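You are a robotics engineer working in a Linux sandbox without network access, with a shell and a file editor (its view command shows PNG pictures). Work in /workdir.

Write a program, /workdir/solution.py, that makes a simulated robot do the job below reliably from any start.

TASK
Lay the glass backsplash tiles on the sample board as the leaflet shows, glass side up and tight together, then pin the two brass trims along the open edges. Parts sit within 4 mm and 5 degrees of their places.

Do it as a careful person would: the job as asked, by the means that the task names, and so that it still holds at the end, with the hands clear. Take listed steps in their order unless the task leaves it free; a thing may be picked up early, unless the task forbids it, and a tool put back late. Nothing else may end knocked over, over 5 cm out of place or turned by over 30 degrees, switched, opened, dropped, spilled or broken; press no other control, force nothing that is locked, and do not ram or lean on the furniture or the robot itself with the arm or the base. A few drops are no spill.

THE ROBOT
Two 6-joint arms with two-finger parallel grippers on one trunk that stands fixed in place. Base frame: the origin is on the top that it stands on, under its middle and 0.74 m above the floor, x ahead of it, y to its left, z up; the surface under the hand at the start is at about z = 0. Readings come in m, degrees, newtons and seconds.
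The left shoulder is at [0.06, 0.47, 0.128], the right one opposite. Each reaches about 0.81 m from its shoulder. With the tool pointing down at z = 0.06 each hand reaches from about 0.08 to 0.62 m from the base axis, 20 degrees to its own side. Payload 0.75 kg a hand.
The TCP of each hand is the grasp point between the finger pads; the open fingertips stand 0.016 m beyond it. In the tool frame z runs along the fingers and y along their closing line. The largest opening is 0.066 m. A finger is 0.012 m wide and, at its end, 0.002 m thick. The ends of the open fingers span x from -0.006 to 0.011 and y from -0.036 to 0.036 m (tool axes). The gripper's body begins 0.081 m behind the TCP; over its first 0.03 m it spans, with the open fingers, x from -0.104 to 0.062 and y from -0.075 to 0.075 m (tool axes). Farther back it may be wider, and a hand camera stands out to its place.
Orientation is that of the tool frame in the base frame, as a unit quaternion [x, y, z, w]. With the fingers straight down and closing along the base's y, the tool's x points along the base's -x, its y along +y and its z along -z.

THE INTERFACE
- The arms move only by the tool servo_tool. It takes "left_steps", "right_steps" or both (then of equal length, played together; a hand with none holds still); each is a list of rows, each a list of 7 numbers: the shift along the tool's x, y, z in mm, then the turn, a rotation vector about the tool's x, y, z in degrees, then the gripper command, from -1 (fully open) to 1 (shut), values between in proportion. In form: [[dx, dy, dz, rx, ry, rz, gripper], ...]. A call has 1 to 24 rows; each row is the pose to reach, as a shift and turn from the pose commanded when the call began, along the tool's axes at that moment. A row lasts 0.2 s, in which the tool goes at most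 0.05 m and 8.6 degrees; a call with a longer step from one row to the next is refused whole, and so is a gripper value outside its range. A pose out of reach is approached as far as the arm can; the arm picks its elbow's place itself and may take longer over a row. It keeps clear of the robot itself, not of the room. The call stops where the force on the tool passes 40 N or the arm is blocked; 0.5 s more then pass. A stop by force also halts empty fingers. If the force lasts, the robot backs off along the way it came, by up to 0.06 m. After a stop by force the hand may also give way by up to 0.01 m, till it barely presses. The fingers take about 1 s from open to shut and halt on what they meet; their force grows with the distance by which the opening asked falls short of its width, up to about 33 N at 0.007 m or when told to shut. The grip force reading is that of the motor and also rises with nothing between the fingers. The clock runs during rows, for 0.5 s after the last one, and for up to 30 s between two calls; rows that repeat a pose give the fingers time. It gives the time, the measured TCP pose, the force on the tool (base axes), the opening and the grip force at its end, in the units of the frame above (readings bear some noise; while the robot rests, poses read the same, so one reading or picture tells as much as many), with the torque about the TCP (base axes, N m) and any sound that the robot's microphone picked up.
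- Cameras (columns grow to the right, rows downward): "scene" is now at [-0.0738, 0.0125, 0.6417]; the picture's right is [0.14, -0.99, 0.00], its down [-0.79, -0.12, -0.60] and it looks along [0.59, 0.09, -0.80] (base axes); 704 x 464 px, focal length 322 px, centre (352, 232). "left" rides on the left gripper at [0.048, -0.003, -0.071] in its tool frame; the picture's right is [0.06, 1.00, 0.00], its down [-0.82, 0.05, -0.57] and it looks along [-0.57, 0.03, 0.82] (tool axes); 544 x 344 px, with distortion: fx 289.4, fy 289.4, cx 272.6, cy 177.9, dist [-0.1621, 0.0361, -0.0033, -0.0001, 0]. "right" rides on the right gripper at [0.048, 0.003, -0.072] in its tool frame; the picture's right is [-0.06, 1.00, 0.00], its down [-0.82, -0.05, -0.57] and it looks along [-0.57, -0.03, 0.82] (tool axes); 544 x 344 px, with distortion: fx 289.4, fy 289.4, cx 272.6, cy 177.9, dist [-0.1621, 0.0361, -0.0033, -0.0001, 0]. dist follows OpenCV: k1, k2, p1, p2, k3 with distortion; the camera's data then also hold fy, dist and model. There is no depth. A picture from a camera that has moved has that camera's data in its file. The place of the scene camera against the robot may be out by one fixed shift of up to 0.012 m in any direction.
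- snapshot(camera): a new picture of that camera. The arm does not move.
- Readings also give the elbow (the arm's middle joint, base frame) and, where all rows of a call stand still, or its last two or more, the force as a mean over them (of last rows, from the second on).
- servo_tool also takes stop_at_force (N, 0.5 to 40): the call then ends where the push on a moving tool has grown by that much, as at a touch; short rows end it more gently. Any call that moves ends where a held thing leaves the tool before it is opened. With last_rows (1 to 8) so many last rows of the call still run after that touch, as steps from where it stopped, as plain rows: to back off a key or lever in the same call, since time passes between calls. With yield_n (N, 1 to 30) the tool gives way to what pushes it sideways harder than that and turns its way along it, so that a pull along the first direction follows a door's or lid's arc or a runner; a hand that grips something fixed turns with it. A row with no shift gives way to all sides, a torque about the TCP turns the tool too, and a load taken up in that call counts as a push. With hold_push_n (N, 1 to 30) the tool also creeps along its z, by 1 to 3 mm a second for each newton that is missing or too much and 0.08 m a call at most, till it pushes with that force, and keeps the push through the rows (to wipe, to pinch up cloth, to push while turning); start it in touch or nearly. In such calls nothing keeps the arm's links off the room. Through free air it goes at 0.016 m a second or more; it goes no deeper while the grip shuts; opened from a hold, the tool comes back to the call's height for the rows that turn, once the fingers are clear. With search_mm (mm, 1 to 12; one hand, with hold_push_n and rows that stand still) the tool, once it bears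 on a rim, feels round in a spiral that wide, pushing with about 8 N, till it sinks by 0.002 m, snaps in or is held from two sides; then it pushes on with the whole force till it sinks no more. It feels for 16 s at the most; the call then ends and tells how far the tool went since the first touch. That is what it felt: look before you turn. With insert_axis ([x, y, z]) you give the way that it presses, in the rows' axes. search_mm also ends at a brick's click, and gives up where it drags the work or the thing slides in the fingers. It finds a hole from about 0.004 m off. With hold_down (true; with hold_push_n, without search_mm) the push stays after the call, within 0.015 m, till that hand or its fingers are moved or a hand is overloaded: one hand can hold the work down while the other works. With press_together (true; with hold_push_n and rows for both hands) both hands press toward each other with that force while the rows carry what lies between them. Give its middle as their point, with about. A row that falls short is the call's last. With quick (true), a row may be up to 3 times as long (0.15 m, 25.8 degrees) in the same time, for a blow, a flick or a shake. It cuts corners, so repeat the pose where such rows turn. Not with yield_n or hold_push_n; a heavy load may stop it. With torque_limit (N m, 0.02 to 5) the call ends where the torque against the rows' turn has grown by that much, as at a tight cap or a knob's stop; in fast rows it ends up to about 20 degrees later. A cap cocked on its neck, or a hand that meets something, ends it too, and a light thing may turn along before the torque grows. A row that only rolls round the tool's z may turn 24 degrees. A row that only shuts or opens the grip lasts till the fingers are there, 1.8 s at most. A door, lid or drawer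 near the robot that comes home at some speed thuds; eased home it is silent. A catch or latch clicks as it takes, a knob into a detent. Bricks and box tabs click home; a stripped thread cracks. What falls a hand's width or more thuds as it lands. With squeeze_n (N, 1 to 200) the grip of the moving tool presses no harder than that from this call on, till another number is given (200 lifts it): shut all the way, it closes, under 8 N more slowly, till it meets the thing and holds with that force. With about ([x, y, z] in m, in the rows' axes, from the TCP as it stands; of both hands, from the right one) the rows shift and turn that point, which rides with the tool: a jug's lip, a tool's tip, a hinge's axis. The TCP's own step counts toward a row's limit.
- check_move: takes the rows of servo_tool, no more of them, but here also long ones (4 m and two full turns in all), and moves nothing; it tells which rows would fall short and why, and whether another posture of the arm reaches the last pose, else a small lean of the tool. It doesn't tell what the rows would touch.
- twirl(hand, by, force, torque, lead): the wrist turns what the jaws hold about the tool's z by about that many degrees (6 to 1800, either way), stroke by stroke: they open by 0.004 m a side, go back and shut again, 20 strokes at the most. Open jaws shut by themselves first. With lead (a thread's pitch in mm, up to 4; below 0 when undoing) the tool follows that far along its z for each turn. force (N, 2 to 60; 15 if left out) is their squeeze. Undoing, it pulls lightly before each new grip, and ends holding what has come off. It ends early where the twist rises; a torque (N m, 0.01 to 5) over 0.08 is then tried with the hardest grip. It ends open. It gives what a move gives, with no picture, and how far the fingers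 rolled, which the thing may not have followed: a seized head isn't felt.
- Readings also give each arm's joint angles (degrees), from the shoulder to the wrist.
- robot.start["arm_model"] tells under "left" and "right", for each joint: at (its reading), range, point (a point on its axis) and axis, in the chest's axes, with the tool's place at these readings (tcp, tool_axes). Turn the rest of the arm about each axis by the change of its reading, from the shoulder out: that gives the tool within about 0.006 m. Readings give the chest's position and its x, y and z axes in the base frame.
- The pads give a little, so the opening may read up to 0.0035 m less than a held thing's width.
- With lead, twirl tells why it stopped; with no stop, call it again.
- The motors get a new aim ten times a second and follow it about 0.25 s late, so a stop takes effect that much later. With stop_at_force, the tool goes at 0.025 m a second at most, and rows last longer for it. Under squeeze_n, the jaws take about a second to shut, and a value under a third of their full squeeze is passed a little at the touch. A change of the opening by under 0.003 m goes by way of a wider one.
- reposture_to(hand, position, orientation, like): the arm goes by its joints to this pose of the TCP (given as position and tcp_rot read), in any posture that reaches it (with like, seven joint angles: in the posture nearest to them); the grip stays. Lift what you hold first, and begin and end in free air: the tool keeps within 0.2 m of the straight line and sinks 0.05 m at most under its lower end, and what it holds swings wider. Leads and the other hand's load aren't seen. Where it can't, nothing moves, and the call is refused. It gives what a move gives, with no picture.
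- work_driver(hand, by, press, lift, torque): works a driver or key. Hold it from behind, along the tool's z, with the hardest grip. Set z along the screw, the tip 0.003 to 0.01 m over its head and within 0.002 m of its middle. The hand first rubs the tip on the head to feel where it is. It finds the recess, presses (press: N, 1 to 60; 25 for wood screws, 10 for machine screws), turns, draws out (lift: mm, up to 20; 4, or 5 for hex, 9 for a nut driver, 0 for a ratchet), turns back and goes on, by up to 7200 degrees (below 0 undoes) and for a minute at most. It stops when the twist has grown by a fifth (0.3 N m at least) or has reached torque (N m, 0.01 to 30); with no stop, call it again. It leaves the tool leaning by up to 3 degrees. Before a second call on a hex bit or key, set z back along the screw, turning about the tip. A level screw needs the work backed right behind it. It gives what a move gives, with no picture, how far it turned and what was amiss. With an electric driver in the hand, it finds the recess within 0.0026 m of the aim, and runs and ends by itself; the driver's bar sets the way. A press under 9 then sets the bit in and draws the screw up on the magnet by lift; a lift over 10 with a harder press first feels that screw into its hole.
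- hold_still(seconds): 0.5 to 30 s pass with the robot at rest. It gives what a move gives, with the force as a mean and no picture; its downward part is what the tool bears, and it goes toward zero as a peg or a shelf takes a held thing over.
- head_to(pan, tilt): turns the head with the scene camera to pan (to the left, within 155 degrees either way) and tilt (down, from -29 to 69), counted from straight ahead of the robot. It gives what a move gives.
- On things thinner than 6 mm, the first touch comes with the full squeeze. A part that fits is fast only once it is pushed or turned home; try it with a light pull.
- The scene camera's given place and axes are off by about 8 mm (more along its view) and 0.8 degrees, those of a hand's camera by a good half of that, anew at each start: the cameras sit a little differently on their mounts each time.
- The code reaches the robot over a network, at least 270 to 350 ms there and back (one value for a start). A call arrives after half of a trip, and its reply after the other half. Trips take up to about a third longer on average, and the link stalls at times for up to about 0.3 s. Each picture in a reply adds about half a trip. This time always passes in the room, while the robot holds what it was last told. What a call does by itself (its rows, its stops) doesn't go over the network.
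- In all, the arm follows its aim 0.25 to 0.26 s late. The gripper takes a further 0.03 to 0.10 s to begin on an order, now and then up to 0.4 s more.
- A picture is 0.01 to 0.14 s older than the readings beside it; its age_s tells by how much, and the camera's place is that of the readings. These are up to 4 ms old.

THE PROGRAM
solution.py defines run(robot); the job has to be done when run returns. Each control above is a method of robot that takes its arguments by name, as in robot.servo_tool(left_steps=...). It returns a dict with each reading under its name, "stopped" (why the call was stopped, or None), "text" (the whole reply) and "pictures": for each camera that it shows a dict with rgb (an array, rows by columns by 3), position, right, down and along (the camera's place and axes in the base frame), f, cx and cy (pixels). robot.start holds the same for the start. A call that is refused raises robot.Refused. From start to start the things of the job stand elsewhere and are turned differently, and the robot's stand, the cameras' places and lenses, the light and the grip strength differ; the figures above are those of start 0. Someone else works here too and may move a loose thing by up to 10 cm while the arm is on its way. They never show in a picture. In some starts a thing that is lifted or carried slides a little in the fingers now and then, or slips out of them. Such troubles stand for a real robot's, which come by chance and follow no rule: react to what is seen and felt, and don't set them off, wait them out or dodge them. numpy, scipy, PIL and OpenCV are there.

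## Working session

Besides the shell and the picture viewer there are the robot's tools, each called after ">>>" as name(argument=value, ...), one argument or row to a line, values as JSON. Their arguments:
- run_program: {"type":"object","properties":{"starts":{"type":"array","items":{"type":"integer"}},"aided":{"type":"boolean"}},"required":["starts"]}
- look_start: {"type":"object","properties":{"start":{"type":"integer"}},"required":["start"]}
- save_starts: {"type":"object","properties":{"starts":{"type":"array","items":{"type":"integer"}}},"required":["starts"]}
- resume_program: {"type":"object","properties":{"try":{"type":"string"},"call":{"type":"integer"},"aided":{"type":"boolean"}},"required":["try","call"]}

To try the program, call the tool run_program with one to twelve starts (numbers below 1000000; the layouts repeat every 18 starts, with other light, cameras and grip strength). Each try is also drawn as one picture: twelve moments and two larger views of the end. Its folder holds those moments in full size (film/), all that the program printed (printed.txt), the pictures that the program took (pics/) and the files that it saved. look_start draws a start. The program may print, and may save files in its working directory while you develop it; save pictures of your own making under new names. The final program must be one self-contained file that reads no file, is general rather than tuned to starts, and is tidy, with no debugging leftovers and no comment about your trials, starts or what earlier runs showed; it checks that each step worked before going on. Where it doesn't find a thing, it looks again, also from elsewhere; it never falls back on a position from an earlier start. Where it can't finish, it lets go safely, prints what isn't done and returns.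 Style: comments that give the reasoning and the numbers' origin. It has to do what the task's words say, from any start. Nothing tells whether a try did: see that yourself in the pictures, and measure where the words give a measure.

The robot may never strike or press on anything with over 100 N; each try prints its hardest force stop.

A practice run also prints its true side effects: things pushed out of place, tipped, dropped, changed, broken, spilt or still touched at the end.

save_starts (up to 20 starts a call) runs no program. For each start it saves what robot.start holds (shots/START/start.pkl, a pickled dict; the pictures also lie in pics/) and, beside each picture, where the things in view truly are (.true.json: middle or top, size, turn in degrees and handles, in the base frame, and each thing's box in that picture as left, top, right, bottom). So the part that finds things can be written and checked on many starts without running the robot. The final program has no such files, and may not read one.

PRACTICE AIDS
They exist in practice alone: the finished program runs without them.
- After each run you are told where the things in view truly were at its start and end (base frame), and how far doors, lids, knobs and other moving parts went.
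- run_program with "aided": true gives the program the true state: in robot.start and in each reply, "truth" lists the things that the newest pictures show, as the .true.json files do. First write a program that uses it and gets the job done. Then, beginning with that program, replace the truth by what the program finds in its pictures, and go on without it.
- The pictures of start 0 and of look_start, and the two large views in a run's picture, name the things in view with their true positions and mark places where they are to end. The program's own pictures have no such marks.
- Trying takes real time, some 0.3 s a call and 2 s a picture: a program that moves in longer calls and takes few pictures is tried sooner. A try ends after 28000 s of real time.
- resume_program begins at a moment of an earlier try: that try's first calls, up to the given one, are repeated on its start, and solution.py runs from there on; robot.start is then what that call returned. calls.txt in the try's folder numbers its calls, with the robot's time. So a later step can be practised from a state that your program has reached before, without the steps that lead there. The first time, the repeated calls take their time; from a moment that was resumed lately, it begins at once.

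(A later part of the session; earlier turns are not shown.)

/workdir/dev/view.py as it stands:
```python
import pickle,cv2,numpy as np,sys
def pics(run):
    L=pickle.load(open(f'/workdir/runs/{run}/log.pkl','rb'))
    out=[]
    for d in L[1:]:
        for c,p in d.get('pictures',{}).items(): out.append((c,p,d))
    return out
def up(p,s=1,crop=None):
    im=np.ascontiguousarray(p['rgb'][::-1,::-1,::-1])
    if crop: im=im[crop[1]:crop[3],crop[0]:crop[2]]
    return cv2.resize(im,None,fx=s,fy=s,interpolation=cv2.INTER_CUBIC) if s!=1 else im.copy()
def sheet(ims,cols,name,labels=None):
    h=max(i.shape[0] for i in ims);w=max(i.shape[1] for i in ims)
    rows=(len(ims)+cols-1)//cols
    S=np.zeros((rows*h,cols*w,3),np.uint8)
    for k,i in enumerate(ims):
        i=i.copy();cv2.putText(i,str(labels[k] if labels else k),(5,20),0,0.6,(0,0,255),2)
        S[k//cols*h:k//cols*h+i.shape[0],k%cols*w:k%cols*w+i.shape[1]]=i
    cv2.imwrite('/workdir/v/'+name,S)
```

```bash
cd /workdir; cat src/p6_bench.py
```

```text
# ---------------------------------------------------------------------------
# Getting about the bench and looking at it
# ---------------------------------------------------------------------------

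BOARD_SLACK, PART_SLACK = spread(4, 4, 3, 1, 1, 2), spread(8, 8, 4, 2, 2, 5)
# Views of the board from well spread postures show all six joint offsets:
# facing (from the line shoulder to board, degrees), lean (degrees), height.
CALIBRATION_VIEWS = [(0, -15, 0.2), (60, 0, 0.14), (110, -15, 0.13), (0, 25, 0.1), (-50, 0, 0.14), (-90, -15, 0.15)]
# Points that each hand looks at in a search, y counted to its own side; the trays' usual places first.
SEARCH_POINTS = [[(0.3, 0.3), (0.44, 0.3), (0.44, 0.46), (0.3, 0.48), (0.2, 0.44)],
                 [(0.3, 0.58), (0.46, 0.6), (0.56, 0.46), (0.52, 0.24), (0.38, 0.16), (0.22, 0.2), (0.16, 0.06)],
                 [(0.2, 0.36), (0.37, 0.38), (0.37, 0.53), (0.5, 0.38), (0.5, 0.14), (0.3, 0.1), (0.16, 0.15)]]
PATIENCE = 4500  # s, three times what the job takes without troubles


class Bench:
    """The arms, and what is known of the things before them."""

    def __init__(self, robot):
        self.arms = [Arm(robot, side) for side in SIDES]
        self.room = Room()
        self.board = None
        self.laid, self.loose = [], []
        self.parked = set()
        self.deadline = self.arms[0].time + PATIENCE

    # Moving

    def go(self, arm, goal, *further, alone=True):
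        """Travels to a pose over the parts, once the other arm is out of the way."""
        for other in self.arms:
            if alone and other is not arm and other.side not in self.parked:
                self.park(other)
        self.parked.discard(arm.side)
        if arm.hand[2, 3] < LOWEST_HOVER - 10 * MM:
            arm.move((shift(z=LOWEST_HOVER - arm.hand[2, 3]) @ arm.hand, CAREFUL_STEP))
        carried = np.zeros((0, 3))
        if arm.load:
            carried = apply(arm.load.hold, box_corners(part_box(arm.load.kind)))
        try:
            arm.move(*self.room.route(arm, goal, carried), *further)
        except Trouble:
            if not arm.load:
                self.room.snags.append(goal)
            raise
        if arm.load and not arm.holding:
            raise Trouble(f"the {arm.load.kind.name} slipped out of the {arm.side} hand")

    def park(self, arm):
        self.go(arm, hand_pose(0.29, -0.47 * SIDES[arm.side], 0.15, 0), alone=False)
        self.parked.add(arm.side)

    def effort(self, arm, hand):
        """A cost for getting an arm to a pose, on the scale of Room.strain."""
        joints = arm.solve(hand)
        if joints is None:
            return math.inf
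        return np.abs(joints - arm.joints).max() / (70 * DEG) + (arm.side in self.parked) * 1.5

    # Looking

    def views(self, target, height, facings=np.arange(0, 360, 30) * DEG, leans=(-15, 0, 15, 28)):
        """Vantages on a point as (arm, hand): the handiest first, then from other sides."""
        options = []
        for arm, facing, lean in itertools.product(self.arms, facings, leans):
            hand = vantage(target, height, facing, lean * DEG)
            cost = self.room.strain(arm, hand) + self.effort(arm, hand) + (lean / 30) ** 2 + 3 * bool(arm.load)
            if cost < 15:
                options.append((cost, facing, arm, hand))
        used = []
        for _, facing, arm, hand in sorted(options, key=lambda option: option[0]):
            if all(abs(wrap(facing - other)) > 50 * DEG for other in used):
                used.append(facing)
                yield arm, hand

    def look(self, arm, hand):
        if arm.time > self.deadline:
            raise OutOfTime("it is taking too long")
        if not arm.load:
            arm.opening = FULL_GAP
        self.go(arm, hand)
        return arm.picture()

    def covers(self, picture=None, arm=None):
        """The loose parts, and the one in the hand, as things that may hide others."""
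        covers = [(part_box(part.kind), part.pose) for part in self.loose]
        if arm and arm.load:
            covers.append((part_box(arm.load.kind), picture.hand @ arm.load.hold))
        return covers

    def obstacles(self, part):
        """What may be in the way of fingers that take a part, as (box, pose)."""
        boxes = RAILS + [slot_box(slot) for slot in self.laid]
        if box_distance(SLAB, (inverse(self.board.pose) @ part.pose)[:3, 3] * (1, 1, 0)) > 0:
            boxes.append(SLAB)
        return ([(box, self.board.pose) for box in boxes]
                + [(part_box(other.kind), other.pose) for other in self.loose if other is not part])

    def follow_board(self, arm, picture):
        return self.board.follow(picture, board_shape(self.laid), BOARD_SLACK, self.covers(picture, arm))

    def locate_board(self):
        """Finds the board anew, for it lies loose and may have been moved."""
        middle = np.array([0.33, 0.06, BOARD_TOP]) if self.board is None else self.board.pose[:3, 3]
        for aside in ((0, 0), (-0.09, 0), (0, -0.1), (0, 0.1)):
            for arm, hand in itertools.islice(self.views(middle + (*aside, 0), 0.17), 3):
                picture = self.look(arm, hand)
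                fit = find_board(picture, board_shape(self.laid), self.covers(picture, arm), self.board and self.board.pose)
                if fit:
                    if self.board is None or apply(fit.pose, box_corners(SLAB))[:, 0].max() > self.room.leaflet[0]:
                        self.room.put_leaflet_behind(fit.pose)
                    self.board = Thing(fit.pose, fit.covariance, picture.hand)
                    return
        raise Trouble("the sample board wasn't found")

    def calibrate(self):
        """Finds the cameras' mounts, the board and the joints' offsets."""
        for arm in self.arms:
            arm.opening = FULL_GAP
            self.park(arm)
            for facing in (40, -40, 90):
                if find_mount(arm):
                    break
                self.go(arm, hand_pose(*arm.hand[:3, 3], facing * DEG), alone=False)
        self.locate_board()
        calibration = Calibration()
        for arm in self.arms:
            learned = 0
            for count, (facing, lean, height) in enumerate(CALIBRATION_VIEWS * 2):
                if count >= len(CALIBRATION_VIEWS) and learned >= 5:
                    break
                middle = self.board.pose[:3, 3]
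                out = (middle - shoulder(arm.side)) * (1, 1, 0)
                facing = math.atan2(out[1], out[0]) - SIDES[arm.side] * facing * DEG
                # If the board's middle is out of reach, a nearer part of it will do.
                hands = (vantage(middle - back * out, height + 0.02 * (count >= len(CALIBRATION_VIEWS)), facing, lean * DEG)
                         for back in np.arange(0, 0.35, 0.02))
                hand = next((hand for hand in hands if self.room.strain(arm, hand) < 3.5), None)
                fit = None if hand is None else find_board(self.look(arm, hand), board_shape(), near=self.board.pose)
                if fit and calibration.learn(arm, fit):
                    learned += 1
                    self.board = Thing(calibration.board(), LEFT_OVER)
                    for each, offsets in zip(self.arms, calibration.state[:12].reshape(2, 6)):
                        each.offsets = offsets.copy()
            if learned < 3:
                raise Trouble(f"the {arm.side} hand saw too little of the board to work by")

    def is_fixed(self, picture, kind, pose):
        """Whether what looks like a loose part is a rail, a laid part or a drawing on the leaflet."""
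        boxes = RAILS + [slot_box(slot) for slot in self.laid]
        middle, eye = apply(inverse(self.board.pose), [pose[:3, 3], picture.camera[:3, 3]])
        # A part's height is unsure, so follow the line of sight to where it would lie on the board.
        middle += (eye - middle) * (kind.size[2] / 2 - middle[2]) / (eye[2] - middle[2])
        margin = 8 * MM if kind in TRIM_KINDS else 2 * MM
        return (any(box.colour == kind.colour and box_distance(box, middle) < margin for box in boxes)
                and (kind in TRIM_KINDS or abs(math.sin(2 * heading(inverse(self.board.pose) @ pose))) < 0.15)
                or self.room.intrusion(pose[None, :3, 3]) > 0.03)

    def scan(self, picture, tilt=3):
        """Adds the parts in a picture to the loose ones. Of two sightings in one place, the better stays."""
        self.room.find_left_wall(picture)
        voted = []
        for kind in dict.fromkeys(slot.kind for slot in self.open_slots()):
            for fit, seen in sighted_parts(picture, kind, 4 + sum(slot.kind.colour == kind.colour for slot in self.laid), tilt):
                if self.is_fixed(picture, kind, fit.pose):
                    continue
                part = Part(kind, fit.pose, fit.covariance, picture.hand, (seen.whole, fit.support * min(1, fit.seen / 250)))
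                rivals = [other for other in self.loose if part.overlaps(other)]
                part.votes = next((other.votes for other in rivals if other.kind.size == kind.size), {})
                best = max(rivals + [part], key=lambda each: each.rank)
                self.loose = [other for other in self.loose if other not in rivals] + [best]
                if best.votes is part.votes:
                    best.vote({} if any(votes is best.votes for votes in voted) else seen.shades)
                    voted.append(best.votes)

    def is_open(self, slot):
        return not any(slot is done for done in self.laid)

    def open_slots(self):
        return [slot for slot in sum(ROWS, []) + TRIMS if self.is_open(slot)]

    def stock(self, kind):
        """The loose parts of a kind; those seen only in part count while there are no others."""
        parts = [part for part in self.loose if part.kind == kind and part.examined]
        return [part for part in parts if part.rank[0]] or parts

    def search(self, enough, rounds=SEARCH_POINTS):
        """Looks over the table till enough() holds."""
        for points, arm in itertools.product(rounds, self.arms):
            for x, y in points:
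                if enough():
                    return
                target = np.array([x, -SIDES[arm.side] * y, 0.024])
                out = target - shoulder(arm.side)
                hands = (vantage(target, 0.18, math.atan2(out[1], out[0]), lean * DEG) for lean in (-15, -5, 5, 15))
                hand = next((hand for hand in hands if self.room.strain(arm, hand) < 3.5), None)
                if hand is not None:
                    self.scan(self.look(arm, hand))
        enough()

    def survey(self):
        self.search(lambda: False, SEARCH_POINTS[:1])

    def look_for(self, kind, place):
        """Searches around the place where a part went missing. It may have fallen, and moved others."""
        def reach(part):
            return np.linalg.norm(part.pose[:2, 3] - place[:2])

        others = [part for part in self.loose if part.kind == kind and reach(part) > 0.02]
        self.loose = [part for part in self.loose if reach(part) > 0.12]
        if np.linalg.norm(place[:2] - self.board.pose[:2, 3]) < 0.35:
            self.locate_board()
        for arm, hand in itertools.islice(self.views(np.r_[place[:2], 0.024], 0.16, leans=(-15, 0, 15)), 4):
            self.scan(self.look(arm, hand), tilt=9)
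            new = [part for part in self.loose if part.kind == kind and all(distance(part.pose, other.pose) > 0.015 for other in others)]
            new = [part for part in new if part.rank[0]] or new
            if new:
                min(new, key=reach).astray = True
                if new[0].rank[0]:
                    return
```

```bash
cd /workdir; cat src/p7_job.py src/p9_run.py
```

```text
# ---------------------------------------------------------------------------
# Handling parts
# ---------------------------------------------------------------------------

SLIDE_STEP = 3.5 * MM
RELAY_COST = 4.0


class Missing(Trouble):
    """A part isn't where it was taken to be."""

    def __init__(self, kind, place):
        super().__init__(f"the {kind.name} is no longer at {np.round(place, 3)}")
        self.kind, self.place = kind, place


class Handler(Bench):
    """Picks parts up and gets them into the hand that can reach their place."""

    def arm(self, side):
        return self.arms[list(SIDES).index(side)]

    def grips_at(self, slot):
        return grips(self.room, self.arms, slot.kind, self.board.pose @ slot.place, crosswise=False)

    def relay(self, slot, first):
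        """The best place to set a part down for the other hand: cost, first grip and pose on the board."""
        last, best = self.grips_at(slot), (math.inf, None, None)
        among = [grip for each in (first, last) for grip in sorted(each, key=lambda grip: each[grip][0])[:8]]
        for extra, place in resting_places(slot.kind, self.laid):
            middle = grips(self.room, self.arms, slot.kind, self.board.pose @ place, among=among)
            cost, grip = cheapest(first, middle)
            cost += RELAY_COST + extra + cheapest(middle, last)[0]
            if cost < best[0]:
                best = cost, grip, inverse(self.board.pose) @ middle[grip][1]
        return best

    def find(self, kind):
        self.search(lambda: self.stock(kind))

    def fetch(self, slot):
        """Gets a part for a slot in hand. Returns the arm and the slot's place, turned to suit the grip."""
        for _ in range(6):
            self.find(slot.kind)
            last = self.grips_at(slot)
            # A part that has gone astray may lie on others or in the way, so it goes first.
            parts = [part for part in self.stock(slot.kind) if part.astray] or self.stock(slot.kind)
            choices = [(part, grips(self.room, self.arms, slot.kind, part.pose, obstacles=self.obstacles(part))) for part in parts]
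            if not choices:
                raise Trouble(f"no {slot.kind.name} was found")
            plans = [(*cheapest(first, last), None, part, first) for part, first in choices]
            if min(plan[0] for plan in plans) > RELAY_COST + 2:
                plans += [(*self.relay(slot, first), part, first) for part, first in choices if first]
            cost, grip, resting, part, first = min(plans, key=lambda plan: plan[0])
            if cost == math.inf:
                self.loose.remove(part)
                raise Trouble(f"no hand can bring the {slot.kind.name} to its place")
            arm, part.pose = self.arm(grip.side), first[grip][1]
            if self.pick(arm, part, grip_pose(slot.kind, grip.lean, grip.along)):
                if resting is None:
                    return arm, inverse(self.board.pose) @ last[grip][1]
                self.set_down(arm, resting)
        raise Trouble(f"the {slot.kind.name} didn't get into the right hand")

    def pick(self, arm, part, grip):
        """Takes a part up. False, with nothing touched, if a close look calls for another plan."""
        kind, shape = part.kind, part_shape(part.kind)
        planned = finger_play(self.obstacles(part), kind, part.pose, grip)
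        for _ in range(3):
            picture = self.look(arm, above(part.pose @ grip))
            if not part.follow(picture, shape, PART_SLACK):
                raise Missing(kind, part.pose[:3, 3])
            if distance(arm.hand, above(part.pose @ grip)) < 12 * MM:
                break
        seen = looks(picture, kind, part.pose)
        if max(seen.shades.values()) < 0.15 or (seen.runs_on and part.rank[0]):
            raise Missing(kind, part.pose[:3, 3])
        part.vote(seen.shades)
        play = finger_play(self.obstacles(part), kind, part.pose, grip)
        if part.kind != kind or (planned and not play) or arm.solve(part.pose @ grip, SAFE_LEEWAY / 2) is None:
            return False
        # A last look from just over the part takes out the error that the way down has brought.
        arm.opening = np.abs(grip[:3, 1]) @ kind.size + max(play, FINGER_PLAYS[-1])
        arm.move(shift(z=kind.size[2] + 6 * MM) @ part.pose @ grip)
        if not part.follow(arm.picture(), shape, spread(2, 1)):
            raise Missing(kind, part.pose[:3, 3])
        self.descend(arm, part.pose @ grip)
        hand = arm.hand
        arm.move(0.0, pressing=True)
        self.loose.remove(part)
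        arm.load = Load(part, hand)
        if not arm.holding:
            self.room.snags.append(hand)
            raise Trouble(f"the fingers shut to {arm.gap / MM:.0f} mm on the {kind.name}")
        arm.move((above(hand), CAREFUL_STEP))
        return True

    def descend(self, arm, goal):
        """Brings the fingertips the last bit down, and makes sure that they got there."""
        for _ in range(3):
            arm.move((goal, CAREFUL_STEP), pressing=True)
            miss = arm.hand[:3, 3] - goal[:3, 3]
            if miss[2] > 4.5 * MM or (miss[2] < 1.2 * MM and np.linalg.norm(miss[:2]) < 2.5 * MM):
                break
        if miss[2] > 3.5 * MM:
            self.room.snags.append(goal)
            raise Trouble(f"the {arm.side} fingers came down on something")

    def hover(self, arm, place):
        """Brings the held part over a place on the board, and sees how the two lie to each other."""
        for _ in range(3):
            picture = self.look(arm, above(self.board.pose @ place @ inverse(arm.load.hold)))
            arm.load.follow(picture)
            if self.follow_board(arm, picture):
                return
            before = self.board.pose
            self.locate_board()
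            # With the board unmoved, it was only this view that showed too little of it.
            if np.linalg.norm(apply(before, place[:3, 3]) - apply(self.board.pose, place[:3, 3])) < 6 * MM:
                return self.go(arm, above(self.board.pose @ place @ inverse(arm.load.hold)))
        raise Trouble("the board keeps moving")

    def lower(self, arm, place):
        """Lowers the held part till it rests at a place on the board."""
        goal = self.board.pose @ shift(z=-1.5 * MM) @ place @ inverse(arm.load.hold)
        arm.move(shift(z=24 * MM) @ goal, (goal, CAREFUL_STEP), pressing=True)
        # The soft joints may have left it hanging.
        gap = arm.hand[2, 3] - goal[2, 3]
        if gap > 2 * MM:
            arm.move((shift(z=-1 * MM) @ goal, SLIDE_STEP), pressing=True)
        if not arm.holding:
            raise Trouble(f"the {arm.load.kind.name} slipped out of the {arm.side} hand")

    def release(self, arm):
        """Counts the held part as a loose one again, and returns it."""
        part = Part(arm.load.kind, arm.hand @ arm.load.hold, spread(1.5, 1), astray=True)
        part.votes, arm.load = arm.load.part.votes, None
        self.loose.append(part)
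        return part

    def let_go(self, arm, play):
        """Opens by play and rises. Returns the part."""
        opening, hand, part = arm.load.width + play, arm.hand, self.release(arm)
        arm.move(opening, (above(hand), CAREFUL_STEP))
        return part

    def set_down(self, arm, place):
        self.hover(arm, place)
        self.lower(arm, place)
        self.let_go(arm, 12 * MM)

    def put_aside(self, arm):
        """Sets the held part down at the handiest free place on the board."""
        load = arm.load
        places = [(extra + self.room.strain(arm, hand, above(hand)), place)
                  for extra, spot in resting_places(load.kind, self.laid) for turned in same_looks(GREEN)
                  for place in [spot @ turned] for hand in [self.board.pose @ place @ inverse(load.hold)]]
        cost, place = min(places, key=lambda option: option[0], default=(math.inf, None))
        # A trim that is held by its back or side can only go back to where it lay.
        if cost < math.inf and load.hold[2, 2] < -0.7:
            return self.set_down(arm, place)
        self.go(arm, above(load.taken_at))
        arm.move((load.taken_at, CAREFUL_STEP), pressing=True)
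        self.let_go(arm, FINGER_PLAYS[1])


# ---------------------------------------------------------------------------
# Laying the tiles
# ---------------------------------------------------------------------------

UP, LEFT = np.array([0.0, 1, 0]), np.array([-1.0, 0, 0])
# A tile is set down this far out from its place: clear of its neighbour for all
# the hand's error, and with room for a finger between it and the row above.
SET_DOWN_OFFSET = np.array([9, -14, 0]) * MM
# A push aims this far past the place, for the hand's error, and adds a force
# that moves three tiles but not the board. A little of it holds the tile in its corner.
OVERSHOOT, PUSH_FORCE, CORNER_FORCE = 1.5 * MM, 3.0, 0.8
TIGHT, NEAR_ENOUGH = 1.1 * MM, 3 * MM
SLIDING_RANGE = box_mm((-3, -24, -7), (20, 3, 5), None)


class Tiler(Handler):

    def lay_tile(self, slot):
        arm, place = self.fetch(slot)
        self.hover(arm, shift(*SET_DOWN_OFFSET) @ place)
        self.lower(arm, shift(*SET_DOWN_OFFSET) @ place)
        against = shift(-OVERSHOOT, SET_DOWN_OFFSET[1], -0.5 * MM) @ place
        arm.move((self.board.pose @ against @ inverse(arm.load.hold), SLIDE_STEP), force=self.board.pose[:3, :3] @ LEFT * PUSH_FORCE)
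        # At ease again, the fingers won't jerk the tile as they open.
        arm.move((arm.hand, SLIDE_STEP), pressing=True)
        part = self.let_go(arm, 6 * MM)
        self.push(slot, UP, SET_DOWN_OFFSET * UP)
        self.loose.remove(part)
        self.laid.append(slot)

    def push(self, slot, direction, offset):
        """Pushes a tile that lies off its place by an offset home in one direction, with both fingertips."""
        aside = UP + LEFT - direction
        edge = (slot.place[:3, 3] - direction * slot.kind.size / 2 + aside * (offset @ aside)) * (1, 1, 0)

        def at(hand, back):
            return self.board.pose @ shift(*(edge - back * direction)) @ hand

        start = PUSH_RUN_UP - offset @ direction
        cost, arm, hand = min(((extra + self.room.strain(arm, at(hand, start), at(hand, 0), above(at(hand, start)), above(at(hand, 0)))
                                + self.effort(arm, at(hand, start)), arm, hand)
                               for arm in self.arms for extra, hand in pushing_poses(direction)), key=lambda option: option[0])
        if cost == math.inf:
            raise Trouble(f"no hand reaches behind the {slot.kind.name}")
        if not self.follow_board(arm, self.look(arm, above(at(hand, start)))):
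            self.locate_board()
            self.go(arm, above(at(hand, start)))
        # The fingers widen upward, so they stay 14 mm inside the tile's corners and thus off the rails.
        arm.opening = np.clip(np.abs(aside) @ slot.kind.size - 28 * MM, 7 * MM, 50 * MM)
        arm.move(shift(z=15 * MM) @ at(hand, start))
        self.descend(arm, at(hand, start))
        arm.move((at(hand, -OVERSHOOT), SLIDE_STEP), force=self.board.pose[:3, :3] @ (PUSH_FORCE * direction + CORNER_FORCE * aside))
        arm.move((at(hand, 6 * MM), SLIDE_STEP), (above(at(hand, 6 * MM)), CAREFUL_STEP))

    def inspect(self, slot):
        """How a laid part lies to its place, as a step in the board's axes; None if it isn't seen there."""
        others = [other for other in self.laid if other is not slot]
        for attempt in range(2):
            middle = apply(self.board.pose, slot.place[:3, 3])
            for arm, hand in itertools.islice(self.views(middle, 0.125), 2):
                picture = self.look(arm, hand)
                if self.board.follow(picture, board_shape(self.laid, with_tiles=False), BOARD_SLACK, self.covers()):
                    fit = refit(picture, laid_shape(slot, others), self.board.pose @ slot.place,
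                                spread(2, 2, 0.3, 0.2, 0.2, 1), spread(6, 6, 0, 0, 0, 5))
                    if fit:
                        step = to_step(inverse(self.board.pose @ slot.place) @ fit.pose)
                        return np.kron(np.eye(2), slot.place[:3, :3]) @ step
            if attempt == 0:
                self.locate_board()
        return None

    def tighten(self, slot):
        """Checks a laid tile, and pushes it again while one of its corners stands out."""
        for pushes in range(4):
            error = self.inspect(slot)
            if error is None or abs(error[5]) > 12 * DEG:
                self.laid = [other for other in self.laid if other is not slot]
                raise Missing(slot.kind, apply(self.board.pose, slot.place[:3, 3]))
            gap, direction = max(((-error[:3] @ direction + abs(error[5]) * side / 4, direction)
                                  for direction, side in zip((UP, LEFT), slot.kind.size)), key=lambda option: option[0])
            if gap < TIGHT + pushes * 0.4 * MM or pushes == 3:
                break
            self.push(slot, direction, -gap * direction)
        if gap > NEAR_ENOUGH:
            raise Trouble(f"the {slot.kind.name} stays {gap / MM:.0f} mm from its place")

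    def slide_in(self, slot):
        """Pushes home a tile that lies flat just short of its place, too near for a grip. False if there is none."""
        for part, turned in itertools.product(self.stock(slot.kind), same_looks(slot.kind)):
            step = to_step(inverse(self.board.pose @ slot.place) @ part.pose @ turned)
            if box_distance(SLIDING_RANGE, step[:3]) == 0 and np.linalg.norm(step[3:]) < 12 * DEG:
                self.push(slot, UP, step[:3])
                self.push(slot, LEFT, step[:3] * LEFT ** 2)
                self.loose.remove(part)
                self.laid.append(slot)
                return True
        return False

    def tile(self, slot, ends_row):
        if self.is_open(slot) and not self.slide_in(slot):
            self.lay_tile(slot)
        self.tighten(slot)
        if ends_row:
            self.push(slot, LEFT, -NEAR_ENOUGH * LEFT)
            self.tighten(slot)


# ---------------------------------------------------------------------------
# The job
# ---------------------------------------------------------------------------

class Job(Trimmer):

    def empty_hands(self):
        """Sets down what a hand still holds. Returns what was lost from one, as (kind, place)."""
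        lost = []
        for arm in sorted(self.arms, key=lambda arm: arm.holding):
            if arm.holding:
                self.put_aside(arm)
            elif arm.load:
                lost.append((arm.load.kind, arm.hand[:3, 3]))
                opening, arm.load = arm.load.width + FINGER_PLAYS[0], None
                arm.move(opening)
        return lost

    def insist(self, step, *arguments):
        """Tries a step till it works, six times at the most. After a trouble, first finds what went astray."""
        missing = []
        for attempt in range(6):
            try:
                missing += self.empty_hands()
                while missing:
                    self.look_for(*missing.pop())
                return step(*arguments)
            except Trouble as trouble:
                print(f"Trouble: {trouble}")
                if attempt == 5:
                    raise
                if isinstance(trouble, Missing):
                    missing.append((trouble.kind, trouble.place))

    def work(self):
        self.insist(self.calibrate)
        self.insist(self.survey)
        for row in ROWS:
            for slot in row:
                self.insist(self.tile, slot, slot is row[-1])
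        for slot in TRIMS:
            self.insist(self.pin, slot)

    def finish(self):
        """Leaves the hands empty and clear of the work, as far as each of these steps succeeds."""
        self.deadline = math.inf
        for step in [self.empty_hands] * 2 + [functools.partial(self.park, arm) for arm in self.arms] * 2:
            try:
                step()
            except Trouble as trouble:
                print(f"Trouble: {trouble}")


def run(robot):
    job = Job(robot)
    try:
        job.work()
    except (Trouble, OutOfTime) as trouble:
        print(f"Stopped, because {trouble}. Not in place:", ", ".join(slot.kind.name for slot in job.open_slots()) or "nothing")
    job.finish()
```

```bash
cd /workdir; cat src/p8_trim.py src/debug.py
```

```text
# ---------------------------------------------------------------------------
# Pinning the trims
# ---------------------------------------------------------------------------

# In a trim's slot, x points to its stop and y to the tiles. It is stood on its pins short of both.
STAND_OFF = np.array([-12 * MM, -4.5 * MM, PIN_LENGTH])
# Fingers this far apart, with their tips this high over the board, keep a
# standing trim upright within 5 degrees, let it fall freely, and clear the tiles.
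CAGE_GAP, CAGE_HEIGHT = 12.7 * MM, 11 * MM
# Sweeps across the holes: how far the hand goes to the side and how hard it ends pushing (N).
SWEEPS = [(2.5 * MM, 2.0), (-2 * MM, -1.2), (2.5 * MM, 3.0), (-1 * MM, -0.5)]
LIGHT_SQUEEZE, FULL_SQUEEZE, PRESS_FORCE = 3, 200, 6.0
CREEP_STEP = 1.2 * MM
PIN_SIGN = 28  # grey levels; a bar without pins on that side gives up to about 20
SEATED = 3 * MM


class Trimmer(Tiler):

    def views_across(self, pose, height, leans):
        """Vantages on a trim from the side, from where both of its ends show."""
        for skew in (0, 15, 35):
            yield from self.views(pose[:3, 3], height, heading(pose) + np.array([90 - skew, 90 + skew, skew - 90, -skew - 90]) * DEG, leans)

    def examine(self, glimpse):
        """Finds out which trim was glimpsed, just where it lies, and which way its pins point."""
        self.loose.remove(glimpse)
        pose, best = level(glimpse.pose), None
        for attempt in range(4):
            views = list(itertools.islice(self.views_across(pose, 0.135 + 0.01 * attempt, (0, 15, -15)), 2))
            if not views or (best and best[0].support > 0.92):
                break
            picture = self.look(*views[attempt % len(views)])
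            middle, length, ended = trace_bar(picture, pose)
            if length < 0.1:
                if attempt > 0:
                    break
                continue
            measured = ended and measure_trim(picture, middle, length)
            if measured and not self.is_fixed(picture, measured[0], measured[1].pose):
                kind, fit = measured
                middle = fit.pose
                if best is None or fit.support > best[0].support:
                    best = fit, kind, picture
            pose = level(middle)
        if best:
            fit, kind, picture = best
            signs = pin_signs(picture, kind, fit.pose)
            roll = turn(0, (signs.argmax() + 1) * math.pi / 2 * (signs.max() > PIN_SIGN))
            part = Part(kind, fit.pose @ roll, spread(3, 1.5), picture.hand, rank=(True, 2.0))
            part.examined = True
            self.loose = [other for other in self.loose if not other.overlaps(part) and not (other.kind == kind and other.examined)] + [part]

    def find(self, kind):
        """A trim also has to stand on its pins."""
        if kind not in TRIM_KINDS:
            return super().find(kind)

        def found():
            for _ in range(3):
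                glimpses = [part for part in self.loose if not part.examined]
                if glimpses and not self.stock(kind):
                    self.examine(max(glimpses, key=lambda part: (part.astray, part.kind == kind, part.rank)))
            return self.stock(kind)

        for _ in range(3):
            self.search(found)
            if not self.stock(kind) or self.stock(kind)[0].pose[2, 2] > 0.7:
                return
            self.turn_over(self.stock(kind)[0])
        raise Trouble(f"the {kind.name} won't stand on its pins")

    def turn_over(self, part):
        """Passes a trim from hand to hand, and stands it on its pins on the board."""
        cost, giver, first, taker, second, meeting = plan_handover(self.room, self.arms, part, self.obstacles(part))
        if cost == math.inf:
            raise Trouble(f"the hands can't turn the {part.kind.name} over")
        if not self.pick(giver, part, first):
            return
        self.go(giver, meeting @ inverse(giver.load.hold))
        giver.load.follow(giver.picture())
        # Each hand is unsure of its place by some millimetres, so the second one goes by its own pictures.
        held = Part(part.kind, giver.hand @ giver.load.hold, spread(4, 1.5))
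        taker.opening = part.kind.size[1] + FINGER_PLAYS[0]
        try:
            for back in (60 * MM, 20 * MM):
                self.go(taker, held.pose @ shift(z=back) @ second, alone=False)
                if not held.follow(taker.picture(), part_shape(part.kind), PART_SLACK):
                    raise Trouble(f"the {taker.side} hand doesn't see the {part.kind.name} held out to it")
            taker.move((held.pose @ second, CAREFUL_STEP))
            taker.reach(held.pose @ second, 2 * MM)
            hand = taker.hand
            taker.move(0.0, pressing=True)
            taker.load = Load(held, hand)
            if not taker.holding:
                taker.load = None
                raise Trouble(f"the {taker.side} hand missed the {part.kind.name}")
            giver.load = None
        finally:
            empty = taker if giver.load else giver
            empty.move(max(part.kind.size[1:]) + FINGER_PLAYS[0], (empty.hand @ shift(z=-HOVER), CAREFUL_STEP))
        self.put_aside(taker)

    def insert(self, slot):
        """Gets a trim's pins into their holes, which leave less play (0.6 mm) than the hand's error.

        Standing on its pins, the trim is slid against its stop, which sets it lengthwise.
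        Then loose fingers sweep it sideways, and its own weight drops each pin in as it passes.
        """
        arm, place = self.fetch(slot)
        grip = inverse(slot.place) @ place
        standing = slot.place @ shift(*STAND_OFF) @ grip
        self.hover(arm, standing)
        self.lower(arm, standing)
        grip = grip @ inverse(arm.load.hold)
        grip[2, 3] = CAGE_HEIGHT - slot.kind.size[2] / 2 + TIP_HALF_WIDTH * abs(grip[2, 0])
        part = self.release(arm)

        def at(x, y):
            return self.board.pose @ slot.place @ shift(x, y) @ grip

        def cage(x, y, **options):
            arm.move(CAGE_GAP, (at(x, y), SLIDE_STEP), **options)
            arm.reach(at(x, y), 1.5 * MM)

        cage(*STAND_OFF[:2])
        self.probe('caged', arm, slot, at)
        # The lightly shut fingers slip along the trim once it has met its stop.
        along = 6 * MM
        try:
            arm.move(0.0, (at(along, STAND_OFF[1]), SLIDE_STEP), pressing=True, squeeze_n=LIGHT_SQUEEZE)
        finally:
            arm.move(CAGE_GAP, pressing=True, squeeze_n=FULL_SQUEEZE)
        self.follow_board(arm, arm.picture())
        cage(along, STAND_OFF[1])
        self.probe('butted', arm, slot, at)
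        for aside, force in SWEEPS:
            # Drifting on toward the stop keeps the trim against it.
            along += 2 * MM
            arm.move((at(along, aside), CREEP_STEP), force=(self.board.pose @ slot.place)[:3, 1] * force)
            self.probe('sweep', arm, slot, at)
        arm.move((at(along, 0), CREEP_STEP))
        arm.move(slot.kind.size[1] + FINGER_PLAYS[1], (above(at(along, 0)), CAREFUL_STEP))
        self.loose.remove(part)
        self.laid.append(slot)

    def seat_error(self, slot):
        """How far the worse end of a trim lies from its place; infinite if it isn't seen there, pins down.

        In a slanting view from the side, an end that stands 9 mm high looks far out of line.
        """
        others = [other for other in self.laid if other is not slot]
        for attempt in range(2):
            for arm, hand in itertools.islice(self.views_across(self.board.pose @ slot.place, 0.12, (15, 28)), 2):
                picture = self.look(arm, hand)
                if self.board.follow(picture, board_shape(others), BOARD_SLACK, self.covers() + [(slot_box(slot), self.board.pose)]):
                    place = self.board.pose @ slot.place
                    fit = refit(picture, laid_shape(slot, others), place, spread(1, 1, 1, 2, 0.4, 0.4), spread(3, 3, 5, 2, 3, 2))
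                    if fit and pin_signs(picture, slot.kind, fit.pose)[1] < PIN_SIGN:
                        return np.linalg.norm(apply(fit.pose, pin_feet(slot.kind) * (1, 0, 0)) - apply(place, pin_feet(slot.kind) * (1, 0, 0)), axis=1).max()
            if attempt == 0:
                self.locate_board()
        return math.inf

    def press(self, slot):
        """Presses a trim home with the shut fingertips."""
        options = self.grips_at(slot)
        grip = min(options, key=lambda grip: options[grip][0] + self.effort(self.arm(grip.side), options[grip][1] @ grip_pose(slot.kind, grip.lean)))
        arm = self.arm(grip.side)
        top = inverse(self.board.pose) @ options[grip][1] @ shift(z=TRIM_GRIP) @ grip_pose(slot.kind, grip.lean, grip.along)
        if not self.follow_board(arm, self.look(arm, above(self.board.pose @ top))):
            self.locate_board()
            self.go(arm, above(self.board.pose @ top))
        hand = self.board.pose @ top
        arm.move(2 * MM, shift(z=12 * MM) @ hand)
        arm.move((hand, SLIDE_STEP), force=np.array([0, 0, -PRESS_FORCE]))
        arm.move((above(hand), CAREFUL_STEP))

    def pin(self, slot):
        if self.is_open(slot):
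            self.insert(slot)
        # A trim that still stands on its pins would topple under the press, so look first.
        if self.seat_error(slot) < 1.5 * SEATED:
            self.press(slot)
            if self.seat_error(slot) < SEATED:
                return
        self.laid = [other for other in self.laid if other is not slot]
        self.loose.append(Part(slot.kind, self.board.pose @ slot.place, spread(5, 3), astray=True))
        raise Trouble(f"the {slot.kind.name} doesn't sit in its holes")




# ---- development hooks (not in the final program) ----
import pickle as _pk, time as _tm, traceback as _tb, os as _os, glob as _gl
LOG = dict(pics=[], fits=[], calls=[], notes=[], saves=[])
_U = np.array([1e3] * 3 + [1 / DEG] * 3)
np.set_printoptions(precision=1, suppress=True, linewidth=200)
_T = dict(t=0.0, n=0)
_FN = _tb.extract_stack()[-1].filename
def _where():
    return '>'.join(f.name for f in _tb.extract_stack()[:-2] if f.name[0] not in '_<' and f.name not in ('run', 'work', 'insist', 'call') and f.filename == _FN)
MAX_CALLS, MAX_CPU, PROBE = 1300, 1000, False
class _Spy:
    def __init__(s, r): s._r = r; s.start = r.start; s.Refused = r.Refused
    def __getattr__(s, name):
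        f = getattr(s._r, name)
        def call(**k):
            _T['own'] = _T.get('own', 0) + 1
            if _T['own'] > MAX_CALLS or _tm.process_time() > MAX_CPU: raise RuntimeError('watchdog')
            r = f(**k); _T['n'] += 1
            _T['t'] = r.get('time_s', _T['t'])
            if r.get('truth'): _T['truth'] = r['truth']
            LOG['calls'].append(dict(n=_T['n'], name=name, args=k, where=_where(), reply={a: b for a, b in r.items() if a not in ('pictures', 'truth')}))
            if r.get('stopped'): note('[stopped: %s]' % r['stopped'][:160])
            return r
        return call
_pic0 = Arm.picture
def _pic(self):
    p = _pic0(self); p.index = len(LOG['pics'])
    d = dict(p.data); d['rgb'] = cv2.imencode('.png', d['rgb'])[1]
    j = _T.get('job')
    LOG['pics'].append(dict(data=d, mount=self.mount, hand=p.hand, gap=p.gap, side=self.side, n=_T['n'], t=_T['t'], where=_where(), offsets=self.offsets.copy(), truth=_T.get('truth'),
        laid=len(j.laid) if j else 0, board=j and j.board and j.board.pose, hold=self.load and self.load.hold))
    return p
Arm.picture = _pic
_fit0 = fit_shape
def fit_shape(picture, shape, guess, covariance, covers=()):
    f = _fit0(picture, shape, guess, covariance, covers)
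    try: px = Outline(picture, shape, f.pose, covers).pixels.astype(np.float16)
    except Exception: px = np.zeros((0, 2))
    LOG['fits'].append(dict(pic=getattr(picture, 'index', -1), where=_where(), guess=guess, prior=covariance, fit=tuple(f), px=px, camera=picture.camera,
        boxes=[tuple(b) for b in shape.boxes], plain=[tuple(b) for b in shape.plain], edges=[tuple(e) for e in shape.fixed_edges], covers=[(tuple(b), p) for b, p in covers]))
    return f
def note(*a):
    LOG['notes'].append('%d t=%.0f p%d ' % (_T['n'], _T['t'], len(LOG['pics']) - 1) + ' '.join(str(x) for x in a))
_print = print
def print(*a, **k): note('PRINT', *a); _print('t=%.0f' % _T['t'], *[str(x)[:170] for x in a], **k)
def _wrap(cls, name, after):
    f = getattr(cls, name, None)
    if f is None: return
    def _w(self, *a, **k):
        r = f(self, *a, **k)
        try: x = after(self, r, *a, **k)
        except Exception as e: x = ('hook failed', e)
        if x is not None: note(name, *x)
        return r
    _w.__name__ = name; setattr(cls, name, _w)
def _stock(j): return [' | '.join('%s%s %s' % (p.kind.name[:11], '' if p.rank[0] else '?', np.round(p.pose[:3, 3] * 1e3).astype(int)) for p in j.loose)]
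def _plain(j):
    return dict(arms=[dict(offsets=a.offsets, mount=a.mount, command=a.command, command_known=a.command_known, opening=a.opening,
                           load=a.load and dict(kind=a.load.kind.name, hold=a.load.hold, width=a.load.width)) for a in j.arms], leaflet=j.room.leaflet, wall=j.room.left_wall, parked=set(j.parked),
                board=dict(j.board.__dict__), laid=[i for i, s in enumerate(sum(ROWS, []) + TRIMS) if any(s is o for o in j.laid)],
                loose=[{**p.__dict__, 'kind': p.kind.name, 'votes': dict(p.votes)} for p in j.loose], n=_T['n'], t=_T['t'])
def _save(j, tag):
    LOG['saves'].append({**_plain(j), 'tag': tag}); return ['SAVE', tag]
def _restore(j, s):
    K = {k.name: k for k in TILE_KINDS + TRIM_KINDS}
    for a, d in zip(j.arms, s['arms']):
        a.__dict__.update(d)
        if d['load']:
            a.load = Load.__new__(Load); a.load.__dict__.update(d['load']); a.load.kind = K[d['load']['kind']]
            a.load.part = Part(a.load.kind, a.hand @ a.load.hold, LEFT_OVER); a.load.taken_at = a.hand; a.load.part.votes = {a.load.kind.colour: 1.0}
    j.room.leaflet, j.parked = s['leaflet'], set(s['parked']); j.room.left_wall = s.get('wall', 0.63); j.board = Thing(None, None); j.board.__dict__.update(s['board'])
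    j.laid = [(sum(ROWS, []) + TRIMS)[i] for i in s['laid']]
    for d in s['loose']:
        p = Part(K[d['kind']], d['pose'], d['covariance']); p.__dict__.update({**d, 'kind': p.kind}); j.loose.append(p)
    _T['n'], _T['t'] = s['n'], s['t']
_wrap(Job, 'calibrate', lambda j, r: [np.r_[j.arms[0].offsets, j.arms[1].offsets] / DEG, to_step(j.board.pose) * _U])
_wrap(Job, 'survey', lambda j, r: ['wall %.3f' % j.room.left_wall] + _stock(j))
_wrap(Job, 'look_for', lambda j, r, *a: _stock(j))
_wrap(Job, 'locate_board', lambda j, r: [to_step(j.board.pose) * _U])
_wrap(Job, 'follow_board', lambda j, r, *a: None if r else ['FAILED'])
_wrap(Load, 'follow', lambda l, r, *a: None if r else ['in hand FAILED'])
_wrap(Job, 'pick', lambda j, r, a, p, g: [r, a.side, p.kind.name, np.round(p.pose[:3, 3] * 1e3), 'lean %.0f gap %.1f' % (math.atan2(g[0, 2], -g[2, 2]) / DEG, a.gap * 1e3)])
_wrap(Job, 'lower', lambda j, r, a, p: [to_step(inverse(p) @ inverse(j.board.pose) @ a.hand @ a.load.hold) * _U])
_wrap(Job, 'set_down', lambda j, r, a, p: [to_step(p) * _U])
_wrap(Job, 'push', lambda j, r, s, d, g: [s.kind.name, d, g * 1e3])
_wrap(Job, 'slide_in', lambda j, r, s: [s.kind.name] if r else None)
_wrap(Job, 'inspect', lambda j, r, s, *a: [s.kind.name, None if r is None else r * _U])
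_wrap(Job, 'examine', lambda j, r, g: [g.kind.name[:5], np.round(g.pose[:3, 3] * 1e3), '->', *['%s %s up %.0f' % (p.kind.name[:5], to_step(level(p.pose)) * _U, p.pose[2, 2]) for p in j.loose if p.kind in TRIM_KINDS and p.examined]])
_wrap(Job, 'seat_error', lambda j, r, s: [s.kind.name[:5], '%.1f' % (r * 1e3), _truth(j, s)])
_wrap(Job, 'press', lambda j, r, s: [])
_wrap(Job, 'turn_over', lambda j, r, s: _save(j, 'turned'))
_signs0 = pin_signs
def pin_signs(*a):
    r = _signs0(*a); note('pin signs', r); return r
_plan0 = plan_handover
def plan_handover(*a):
    h = _plan0(*a)
    if h.giver: note('handover %.1f' % h.cost, h.giver.side, np.arcsin([h.first[0, 2], h.second[0, 2]]) / DEG, h.meeting[:3, 3] * 1e3, h.giver.solve(h.meeting @ h.first) / DEG, h.taker.solve(h.meeting @ h.second) / DEG)
    return h
_wrap(Job, 'insist', lambda j, r, step, *a: _save(j, step.__name__ + ' ' + (a[0].kind.name if a else '')))
_init0 = Job.__init__
def _init(self, robot):
    _init0(self, robot); _T['job'] = self
    if robot.start.get('time_s', 0) > 5:
        # resumed: take the state that an earlier try saved at this very moment
        for f in sorted(_gl.glob('/workdir/runs/*/saves.pkl'), reverse=True):
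            for s in _pk.load(open(f, 'rb'))[::-1]:
                if abs(s['t'] - robot.start['time_s']) < 0.04 * s['t'] + 5 and np.allclose(s['at'], robot.start['left_position'] + robot.start['right_position'], atol=0.0025):
                    _restore(self, s); self.calibrate = self.survey = lambda: None; _print('restored', f, s['tag']); return
        raise RuntimeError('no saved state at %s' % robot.start['time_s'])
Job.__init__ = _init
_save0 = _save
def _save(j, tag):
    r = _save0(j, tag); c = [c['reply'] for c in LOG['calls'] if 'left_position' in c['reply']]
    if c: LOG['saves'][-1]['at'] = list(c[-1]['left_position']) + list(c[-1]['right_position'])
    else: LOG['saves'].pop()
    return r
_run = run
def run(robot):
    try: _run(_Spy(robot))
    except Exception: _print(_tb.format_exc()[-1200:])
    finally:
        _print('calls', _T['n'], 'pics', len(LOG['pics']), 'sim s', _T['t'], 'cpu', round(_tm.process_time()))
        _pk.dump(LOG, open('log.pkl', 'wb')); _pk.dump(LOG['saves'], open('saves.pkl', 'wb')); open('notes.txt', 'w').write('\n'.join(LOG['notes']) + '\n')
_play0 = Arm.play
def _play(self, rows, **o):
    before = self.joints - self.offsets; r = _play0(self, rows, **o)
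    q = [backward(self.side, p @ TCP_TO_HAND) for p, _ in rows]
    LOG.setdefault('plays', []).append(dict(n=_T['n'], side=self.side, where=_where(), before=before, rows=q, after=self.joints - self.offsets, stopped=r, load=bool(self.load), command=self.command, reading=self.reading))
    return r
_play.__name__ = '_play'; Arm.play = _play
def _truth(j, slot):
    T = {t['name']: t for t in _T.get('truth', [])}
    t, b = T.get(slot.kind.name), T.get('sample board')
    if not t or not b: return ''
    B = shift(*b['centre'][:2], BOARD_TOP) @ turn(2, b['yaw'] * DEG)
    r = inverse(B @ slot.place) @ shift(*t['centre']) @ turn(2, t['yaw'] * DEG)
    return 'TRUE %s z%.0f y%.0f t%s B%s' % (r[:2, 3] * 1e3, t['centre'][2] * 1e3 - 23, (heading(r) / DEG + 90) % 180 - 90, t['tilt'], [round(v * 1e3) for v in b['centre'][:2]])
def _probe(self, tag, arm, slot, at):
    PROBE and arm.picture(); d = (self.board.pose @ slot.place)[:3, :3].T @ (arm.hand[:3, 3] - at(0, 0)[:3, 3]) * 1e3
    note('   ', tag, d, 'gap %.1f' % (arm.gap * 1e3), _truth(self, slot) if PROBE else '')
Job.probe = _probe
```

```bash
cd /workdir; cat dev/t.py dev/show.py; for s in 9; do echo == $s; cut -c1-260 runs/022_start$s/notes.txt | head -40; done
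```

```text
# common test imports: the real sources + loaders
import glob,pickle,json,time,sys,os
for f in sorted(glob.glob('/workdir/src/p?_*.py')): exec(compile(open(f).read(),f,'exec'))
sys.path.insert(0,'/workdir/dev')
from view import sheet
np.set_printoptions(precision=2,suppress=True,linewidth=200)
U=np.array([1e3]*3+[1/DEG]*3)
def old(run):
    L=pickle.load(open(f'/workdir/runs/{run}/log.pkl','rb'));out=[];last=L[0];th={};hist=[]
    for d in L:
        if 'left_position' in d: last=d;hist.append(d)
        for t in d.get('truth',[]) or []:
            key=t['name']
            if key.endswith('tile') or 'strip' in key: key=key+str(t['centre'])
            th[key]=t
        for c,p in d.get('pictures',{}).items():
            if c!='scene': out.append(dict(h=c,p=p,r=last,th=dict(th),tag=d['tag'],hist=list(hist[-6:])))
    return out
def readhand(h,p): return frame(np.array([p['right'],p['down'],p['along']]).T,p['position'])@inverse(given_mount(h))
def upim(pic,s=1):
    im=np.ascontiguousarray(pic.data['rgb'][::-1,::-1,::-1]);return cv2.resize(im,None,fx=s,fy=s,interpolation=cv2.INTER_CUBIC) if s!=1 else im
def dots(im,pic,shape,pose,col=(0,0,255),s=1,covers=()):
    o=Outline(pic,shape,pose,covers)
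    for u in o.pixels: cv2.circle(im,tuple(np.round(((pic.size-1-u+.5)*s-.5)*16).astype(int)),12 if s==1 else 20,col,-1,cv2.LINE_AA,4)
    return im
def classim(pic):
    cols=dict(grey=(128,128,128),wood=(40,80,130),tray=(110,70,30),green=(0,255,0),teal=(200,200,0),blue=(255,0,0),white=(255,255,255),yellow=(0,230,255))
    im=sum(pic.colours[k][...,None]*np.array(c) for k,c in cols.items())*pic.free[...,None]
    return np.ascontiguousarray(np.clip(im,0,255).astype(np.uint8)[::-1,::-1])
def truepose(t,z=None): return shift(*t['centre'][:2],t['centre'][2] if z is None else z)@turn(2,t['yaw']*DEG)
def findmount(h,p,gap):
    mount=given_mount(h);pic=Picture(p,mount,np.eye(4),gap);pic.free[4:-4,4:-4]=1
    cov=adjoint(mount)@spread(4,4,5.5,.3,.3,.3)@adjoint(mount).T
    f=fit_shape(pic,finger_shape(gap),np.eye(4),cov);return inverse(f.pose)@mount,f
def newlog(run): return pickle.load(open(sorted(glob.glob('/workdir/runs/*'+run))[-1]+'/log.pkl','rb'))
def getpic(L,i):
    p=L['pics'][i];d=dict(p['data']);d['rgb']=cv2.imdecode(d['rgb'],1);pic=Picture(d,p['mount'],p['hand'],p['gap']);pic.index=i;return pic
def bundle(items,build,p0,names,iters=4,prior=3.0):
    "items: [pic,pose,covers]; build(params mm)->Shape with a fixed edge layout"
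    p=np.array(p0,float)
    for it in range(iters):
        A=np.eye(len(p))/prior**2;b=-(p-p0)/prior**2;rs=[]
        for item in items:
            pic,pose,covers=item;sh=build(p);f=fit_shape(pic,sh,pose,spread(2,1),covers);item[1]=f.pose
            if f.support<.7: continue
            o=Outline(pic,sh,f.pose,covers);st,off=o.strengths(4);best=(st*np.exp(-.5*(off/1.5)**2)).argmax(1);i=np.arange(len(best));st,miss=st[i,best],off[i,best]
            w=st/(1+(miss/.7)**2)**2/.35**2*np.minimum(1,4/np.bincount(o.which)[o.which]);J=[]
            for k in range(len(p)):
                q=p.copy();q[k]+=.002;o2=Outline(pic,build(q),f.pose,covers)
                J.append(np.sum((o2.pixels-o.pixels)*o.outward,1)/.002 if len(o2.pixels)==len(o.pixels) else 0*miss)
            J=np.array(J).T;J[np.abs(J)>20]=0;J=np.c_[J,np.ones(len(J))][:,:len(p)];S=o.slopes;N=np.linalg.inv(S.T@(S*w[:,None])+np.linalg.inv(spread(5,2)));K=J.T@(S*w[:,None])
            A+=J.T@(J*w[:,None])-K@N@K.T;b+=J.T@(w*miss)-K@N@(S.T@(w*miss));rs.append(f.support)
        p+=np.linalg.solve(A,b);print(it,len(rs),'support %.3f'%np.mean(rs))
    print(' '.join('%s=%.2f(%.2f)'%x for x in zip(names,p,np.sqrt(np.diag(np.linalg.inv(A))))));return p
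# show.py RUN i,j,k|a:b|RUN2/i [cols] [scale] [nodots]: pictures of a dev run with the last fits drawn
import sys,pickle,cv2,numpy as np,glob
sys.path.insert(0,'/workdir/dev')
from view import sheet
def load(r): return pickle.load(open(sorted(glob.glob('/workdir/runs/*'+r))[-1]+'/log.pkl','rb'))
L=load(sys.argv[1]);idx=[]
for part in sys.argv[2].split(','):
    if '/' in part: r,part=part.split('/');L=load(r)
    if ':' in part: a,b=part.split(':');idx+=[(L,i) for i in range(int(a),min(int(b),len(L['pics'])))]
    else: idx.append((L,int(part)))
cols=int(sys.argv[3]) if len(sys.argv)>3 else 3;s=float(sys.argv[4]) if len(sys.argv)>4 else 1
ims=[];labs=[]
for L,i in idx:
    p=L['pics'][i];im=np.ascontiguousarray(cv2.imdecode(p['data']['rgb'],1)[::-1,::-1,::-1]);H,W=im.shape[:2]
    if s!=1: im=cv2.resize(im,None,fx=s,fy=s,interpolation=cv2.INTER_CUBIC if s>1 else cv2.INTER_AREA)
    F=[f for f in L['fits'] if f['pic']==i%len(L['pics'])]
    if len(sys.argv)<=5:
        for f in F:
            if f['fit'][2]<0.5 and len(F)>6: continue
            for u in f['px'].astype(float): cv2.circle(im,tuple(np.round(((np.array([W,H])-1-u+.5)*s-.5)*16).astype(int)),int(10*max(s,1)**.5),(0,0,255) if f['fit'][2]>.72 else (255,0,255),-1,cv2.LINE_AA,4)
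    ims.append(im);labs.append('%d %s %s'%(i,p['where'].split('>')[-1][:14],' '.join('%.2f'%f['fit'][2] for f in F[:5])))
sheet(ims,cols,'a.png',labs)
== 9
6 t=13 p2 locate_board [351.   14.4  11.2  -1.1  -4.6 175.9]
32 t=75 p14 calibrate [ 0.2 -0.5 -0.1 -2.3 -1.6  1.4 -1.7 -0.4  0.5  2.7  1.1 -0.4] [345.8  -2.6  20.    0.    0.  174.6]
32 t=75 p14 insist SAVE calibrate 
55 t=149 p24 survey wall 0.770 white half ? [299 214  23] | teal half t [456 245  26] | green tile [433 362  32] | white tile? [275 333  33] | teal tile [197 315  23] | green tile [ 219 -244   27] | blue mosaic? [ 284 -244   27] | white tile? [ 568 -245    0] 
55 t=149 p24 insist SAVE survey 
62 t=167 p26 pick True right green tile [ 220. -244.   26.] lean 8 gap 48.7
66 t=178 p27 lower [ 1.5 -0.2  0.6  0.  -0.5  0. ]
75 t=200 p28 push green tile [0. 1. 0.] [  0. -14.   0.]
77 t=202 p29 inspect green tile [ 0.  -0.3  0.3  0.  -0.   0.2]
77 t=202 p29 insist SAVE tile green tile
81 t=215 p30 PRINT Trouble: the green tile is no longer at [0.4 0.4 0. ]
90 t=246 p34 look_for teal tile [197 315  23] | blue mosaic? [ 284 -244   27] | white tile? [ 568 -245    0] | short brass? [ 315 -351   11] | blue mosaic [ 340 -244   24] | white tile [ 404 -242   27] | long brass  [ 334 -449    8] | white tile? [275 333  33]
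93 t=256 p35 PRINT Trouble: the green tile is no longer at [0.4 0.4 0. ]
102 t=288 p39 look_for teal tile [197 315  23] | blue mosaic? [ 284 -244   27] | white tile? [ 568 -245    0] | short brass? [ 315 -351   11] | blue mosaic [ 340 -244   24] | white tile [ 404 -242   27] | long brass  [ 334 -449    8] | white tile? [275 333  33
105 t=298 p40 PRINT Trouble: the green tile is no longer at [0.4 0.4 0. ]
114 t=329 p44 look_for teal tile [197 315  23] | blue mosaic? [ 284 -244   27] | white tile? [ 568 -245    0] | short brass? [ 315 -351   11] | blue mosaic [ 340 -244   24] | white tile [ 404 -242   27] | long brass  [ 334 -449    8] | white tile? [275 333  33
117 t=339 p45 PRINT Trouble: the green tile is no longer at [0.4 0.4 0. ]
126 t=371 p49 look_for teal tile [197 315  23] | blue mosaic? [ 284 -244   27] | white tile? [ 568 -245    0] | short brass? [ 315 -351   11] | blue mosaic [ 340 -244   24] | white tile [ 404 -242   27] | long brass  [ 334 -449    8] | green half  [458 241  23
134 t=401 p53 PRINT Trouble: the green tile is no longer at [0.4 0.4 0. ]
143 t=435 p57 look_for teal tile [197 315  23] | blue mosaic? [ 284 -244   27] | white tile? [ 568 -245    0] | short brass? [ 315 -351   11] | blue mosaic [ 340 -244   24] | white tile [ 404 -242   27] | long brass  [ 334 -449    8] | white tile? [275 333  33
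146 t=445 p58 PRINT Trouble: the green tile is no longer at [0.4 0.4 0. ]
146 t=445 p58 PRINT Stopped, because the green tile is no longer at [0.4 0.4 0. ]. Not in place: green tile, green half tile, blue mosaic strip, blue mosaic strip, white half tile, white tile, white tile, green tile, teal tile, teal half tile, short brass trim
```

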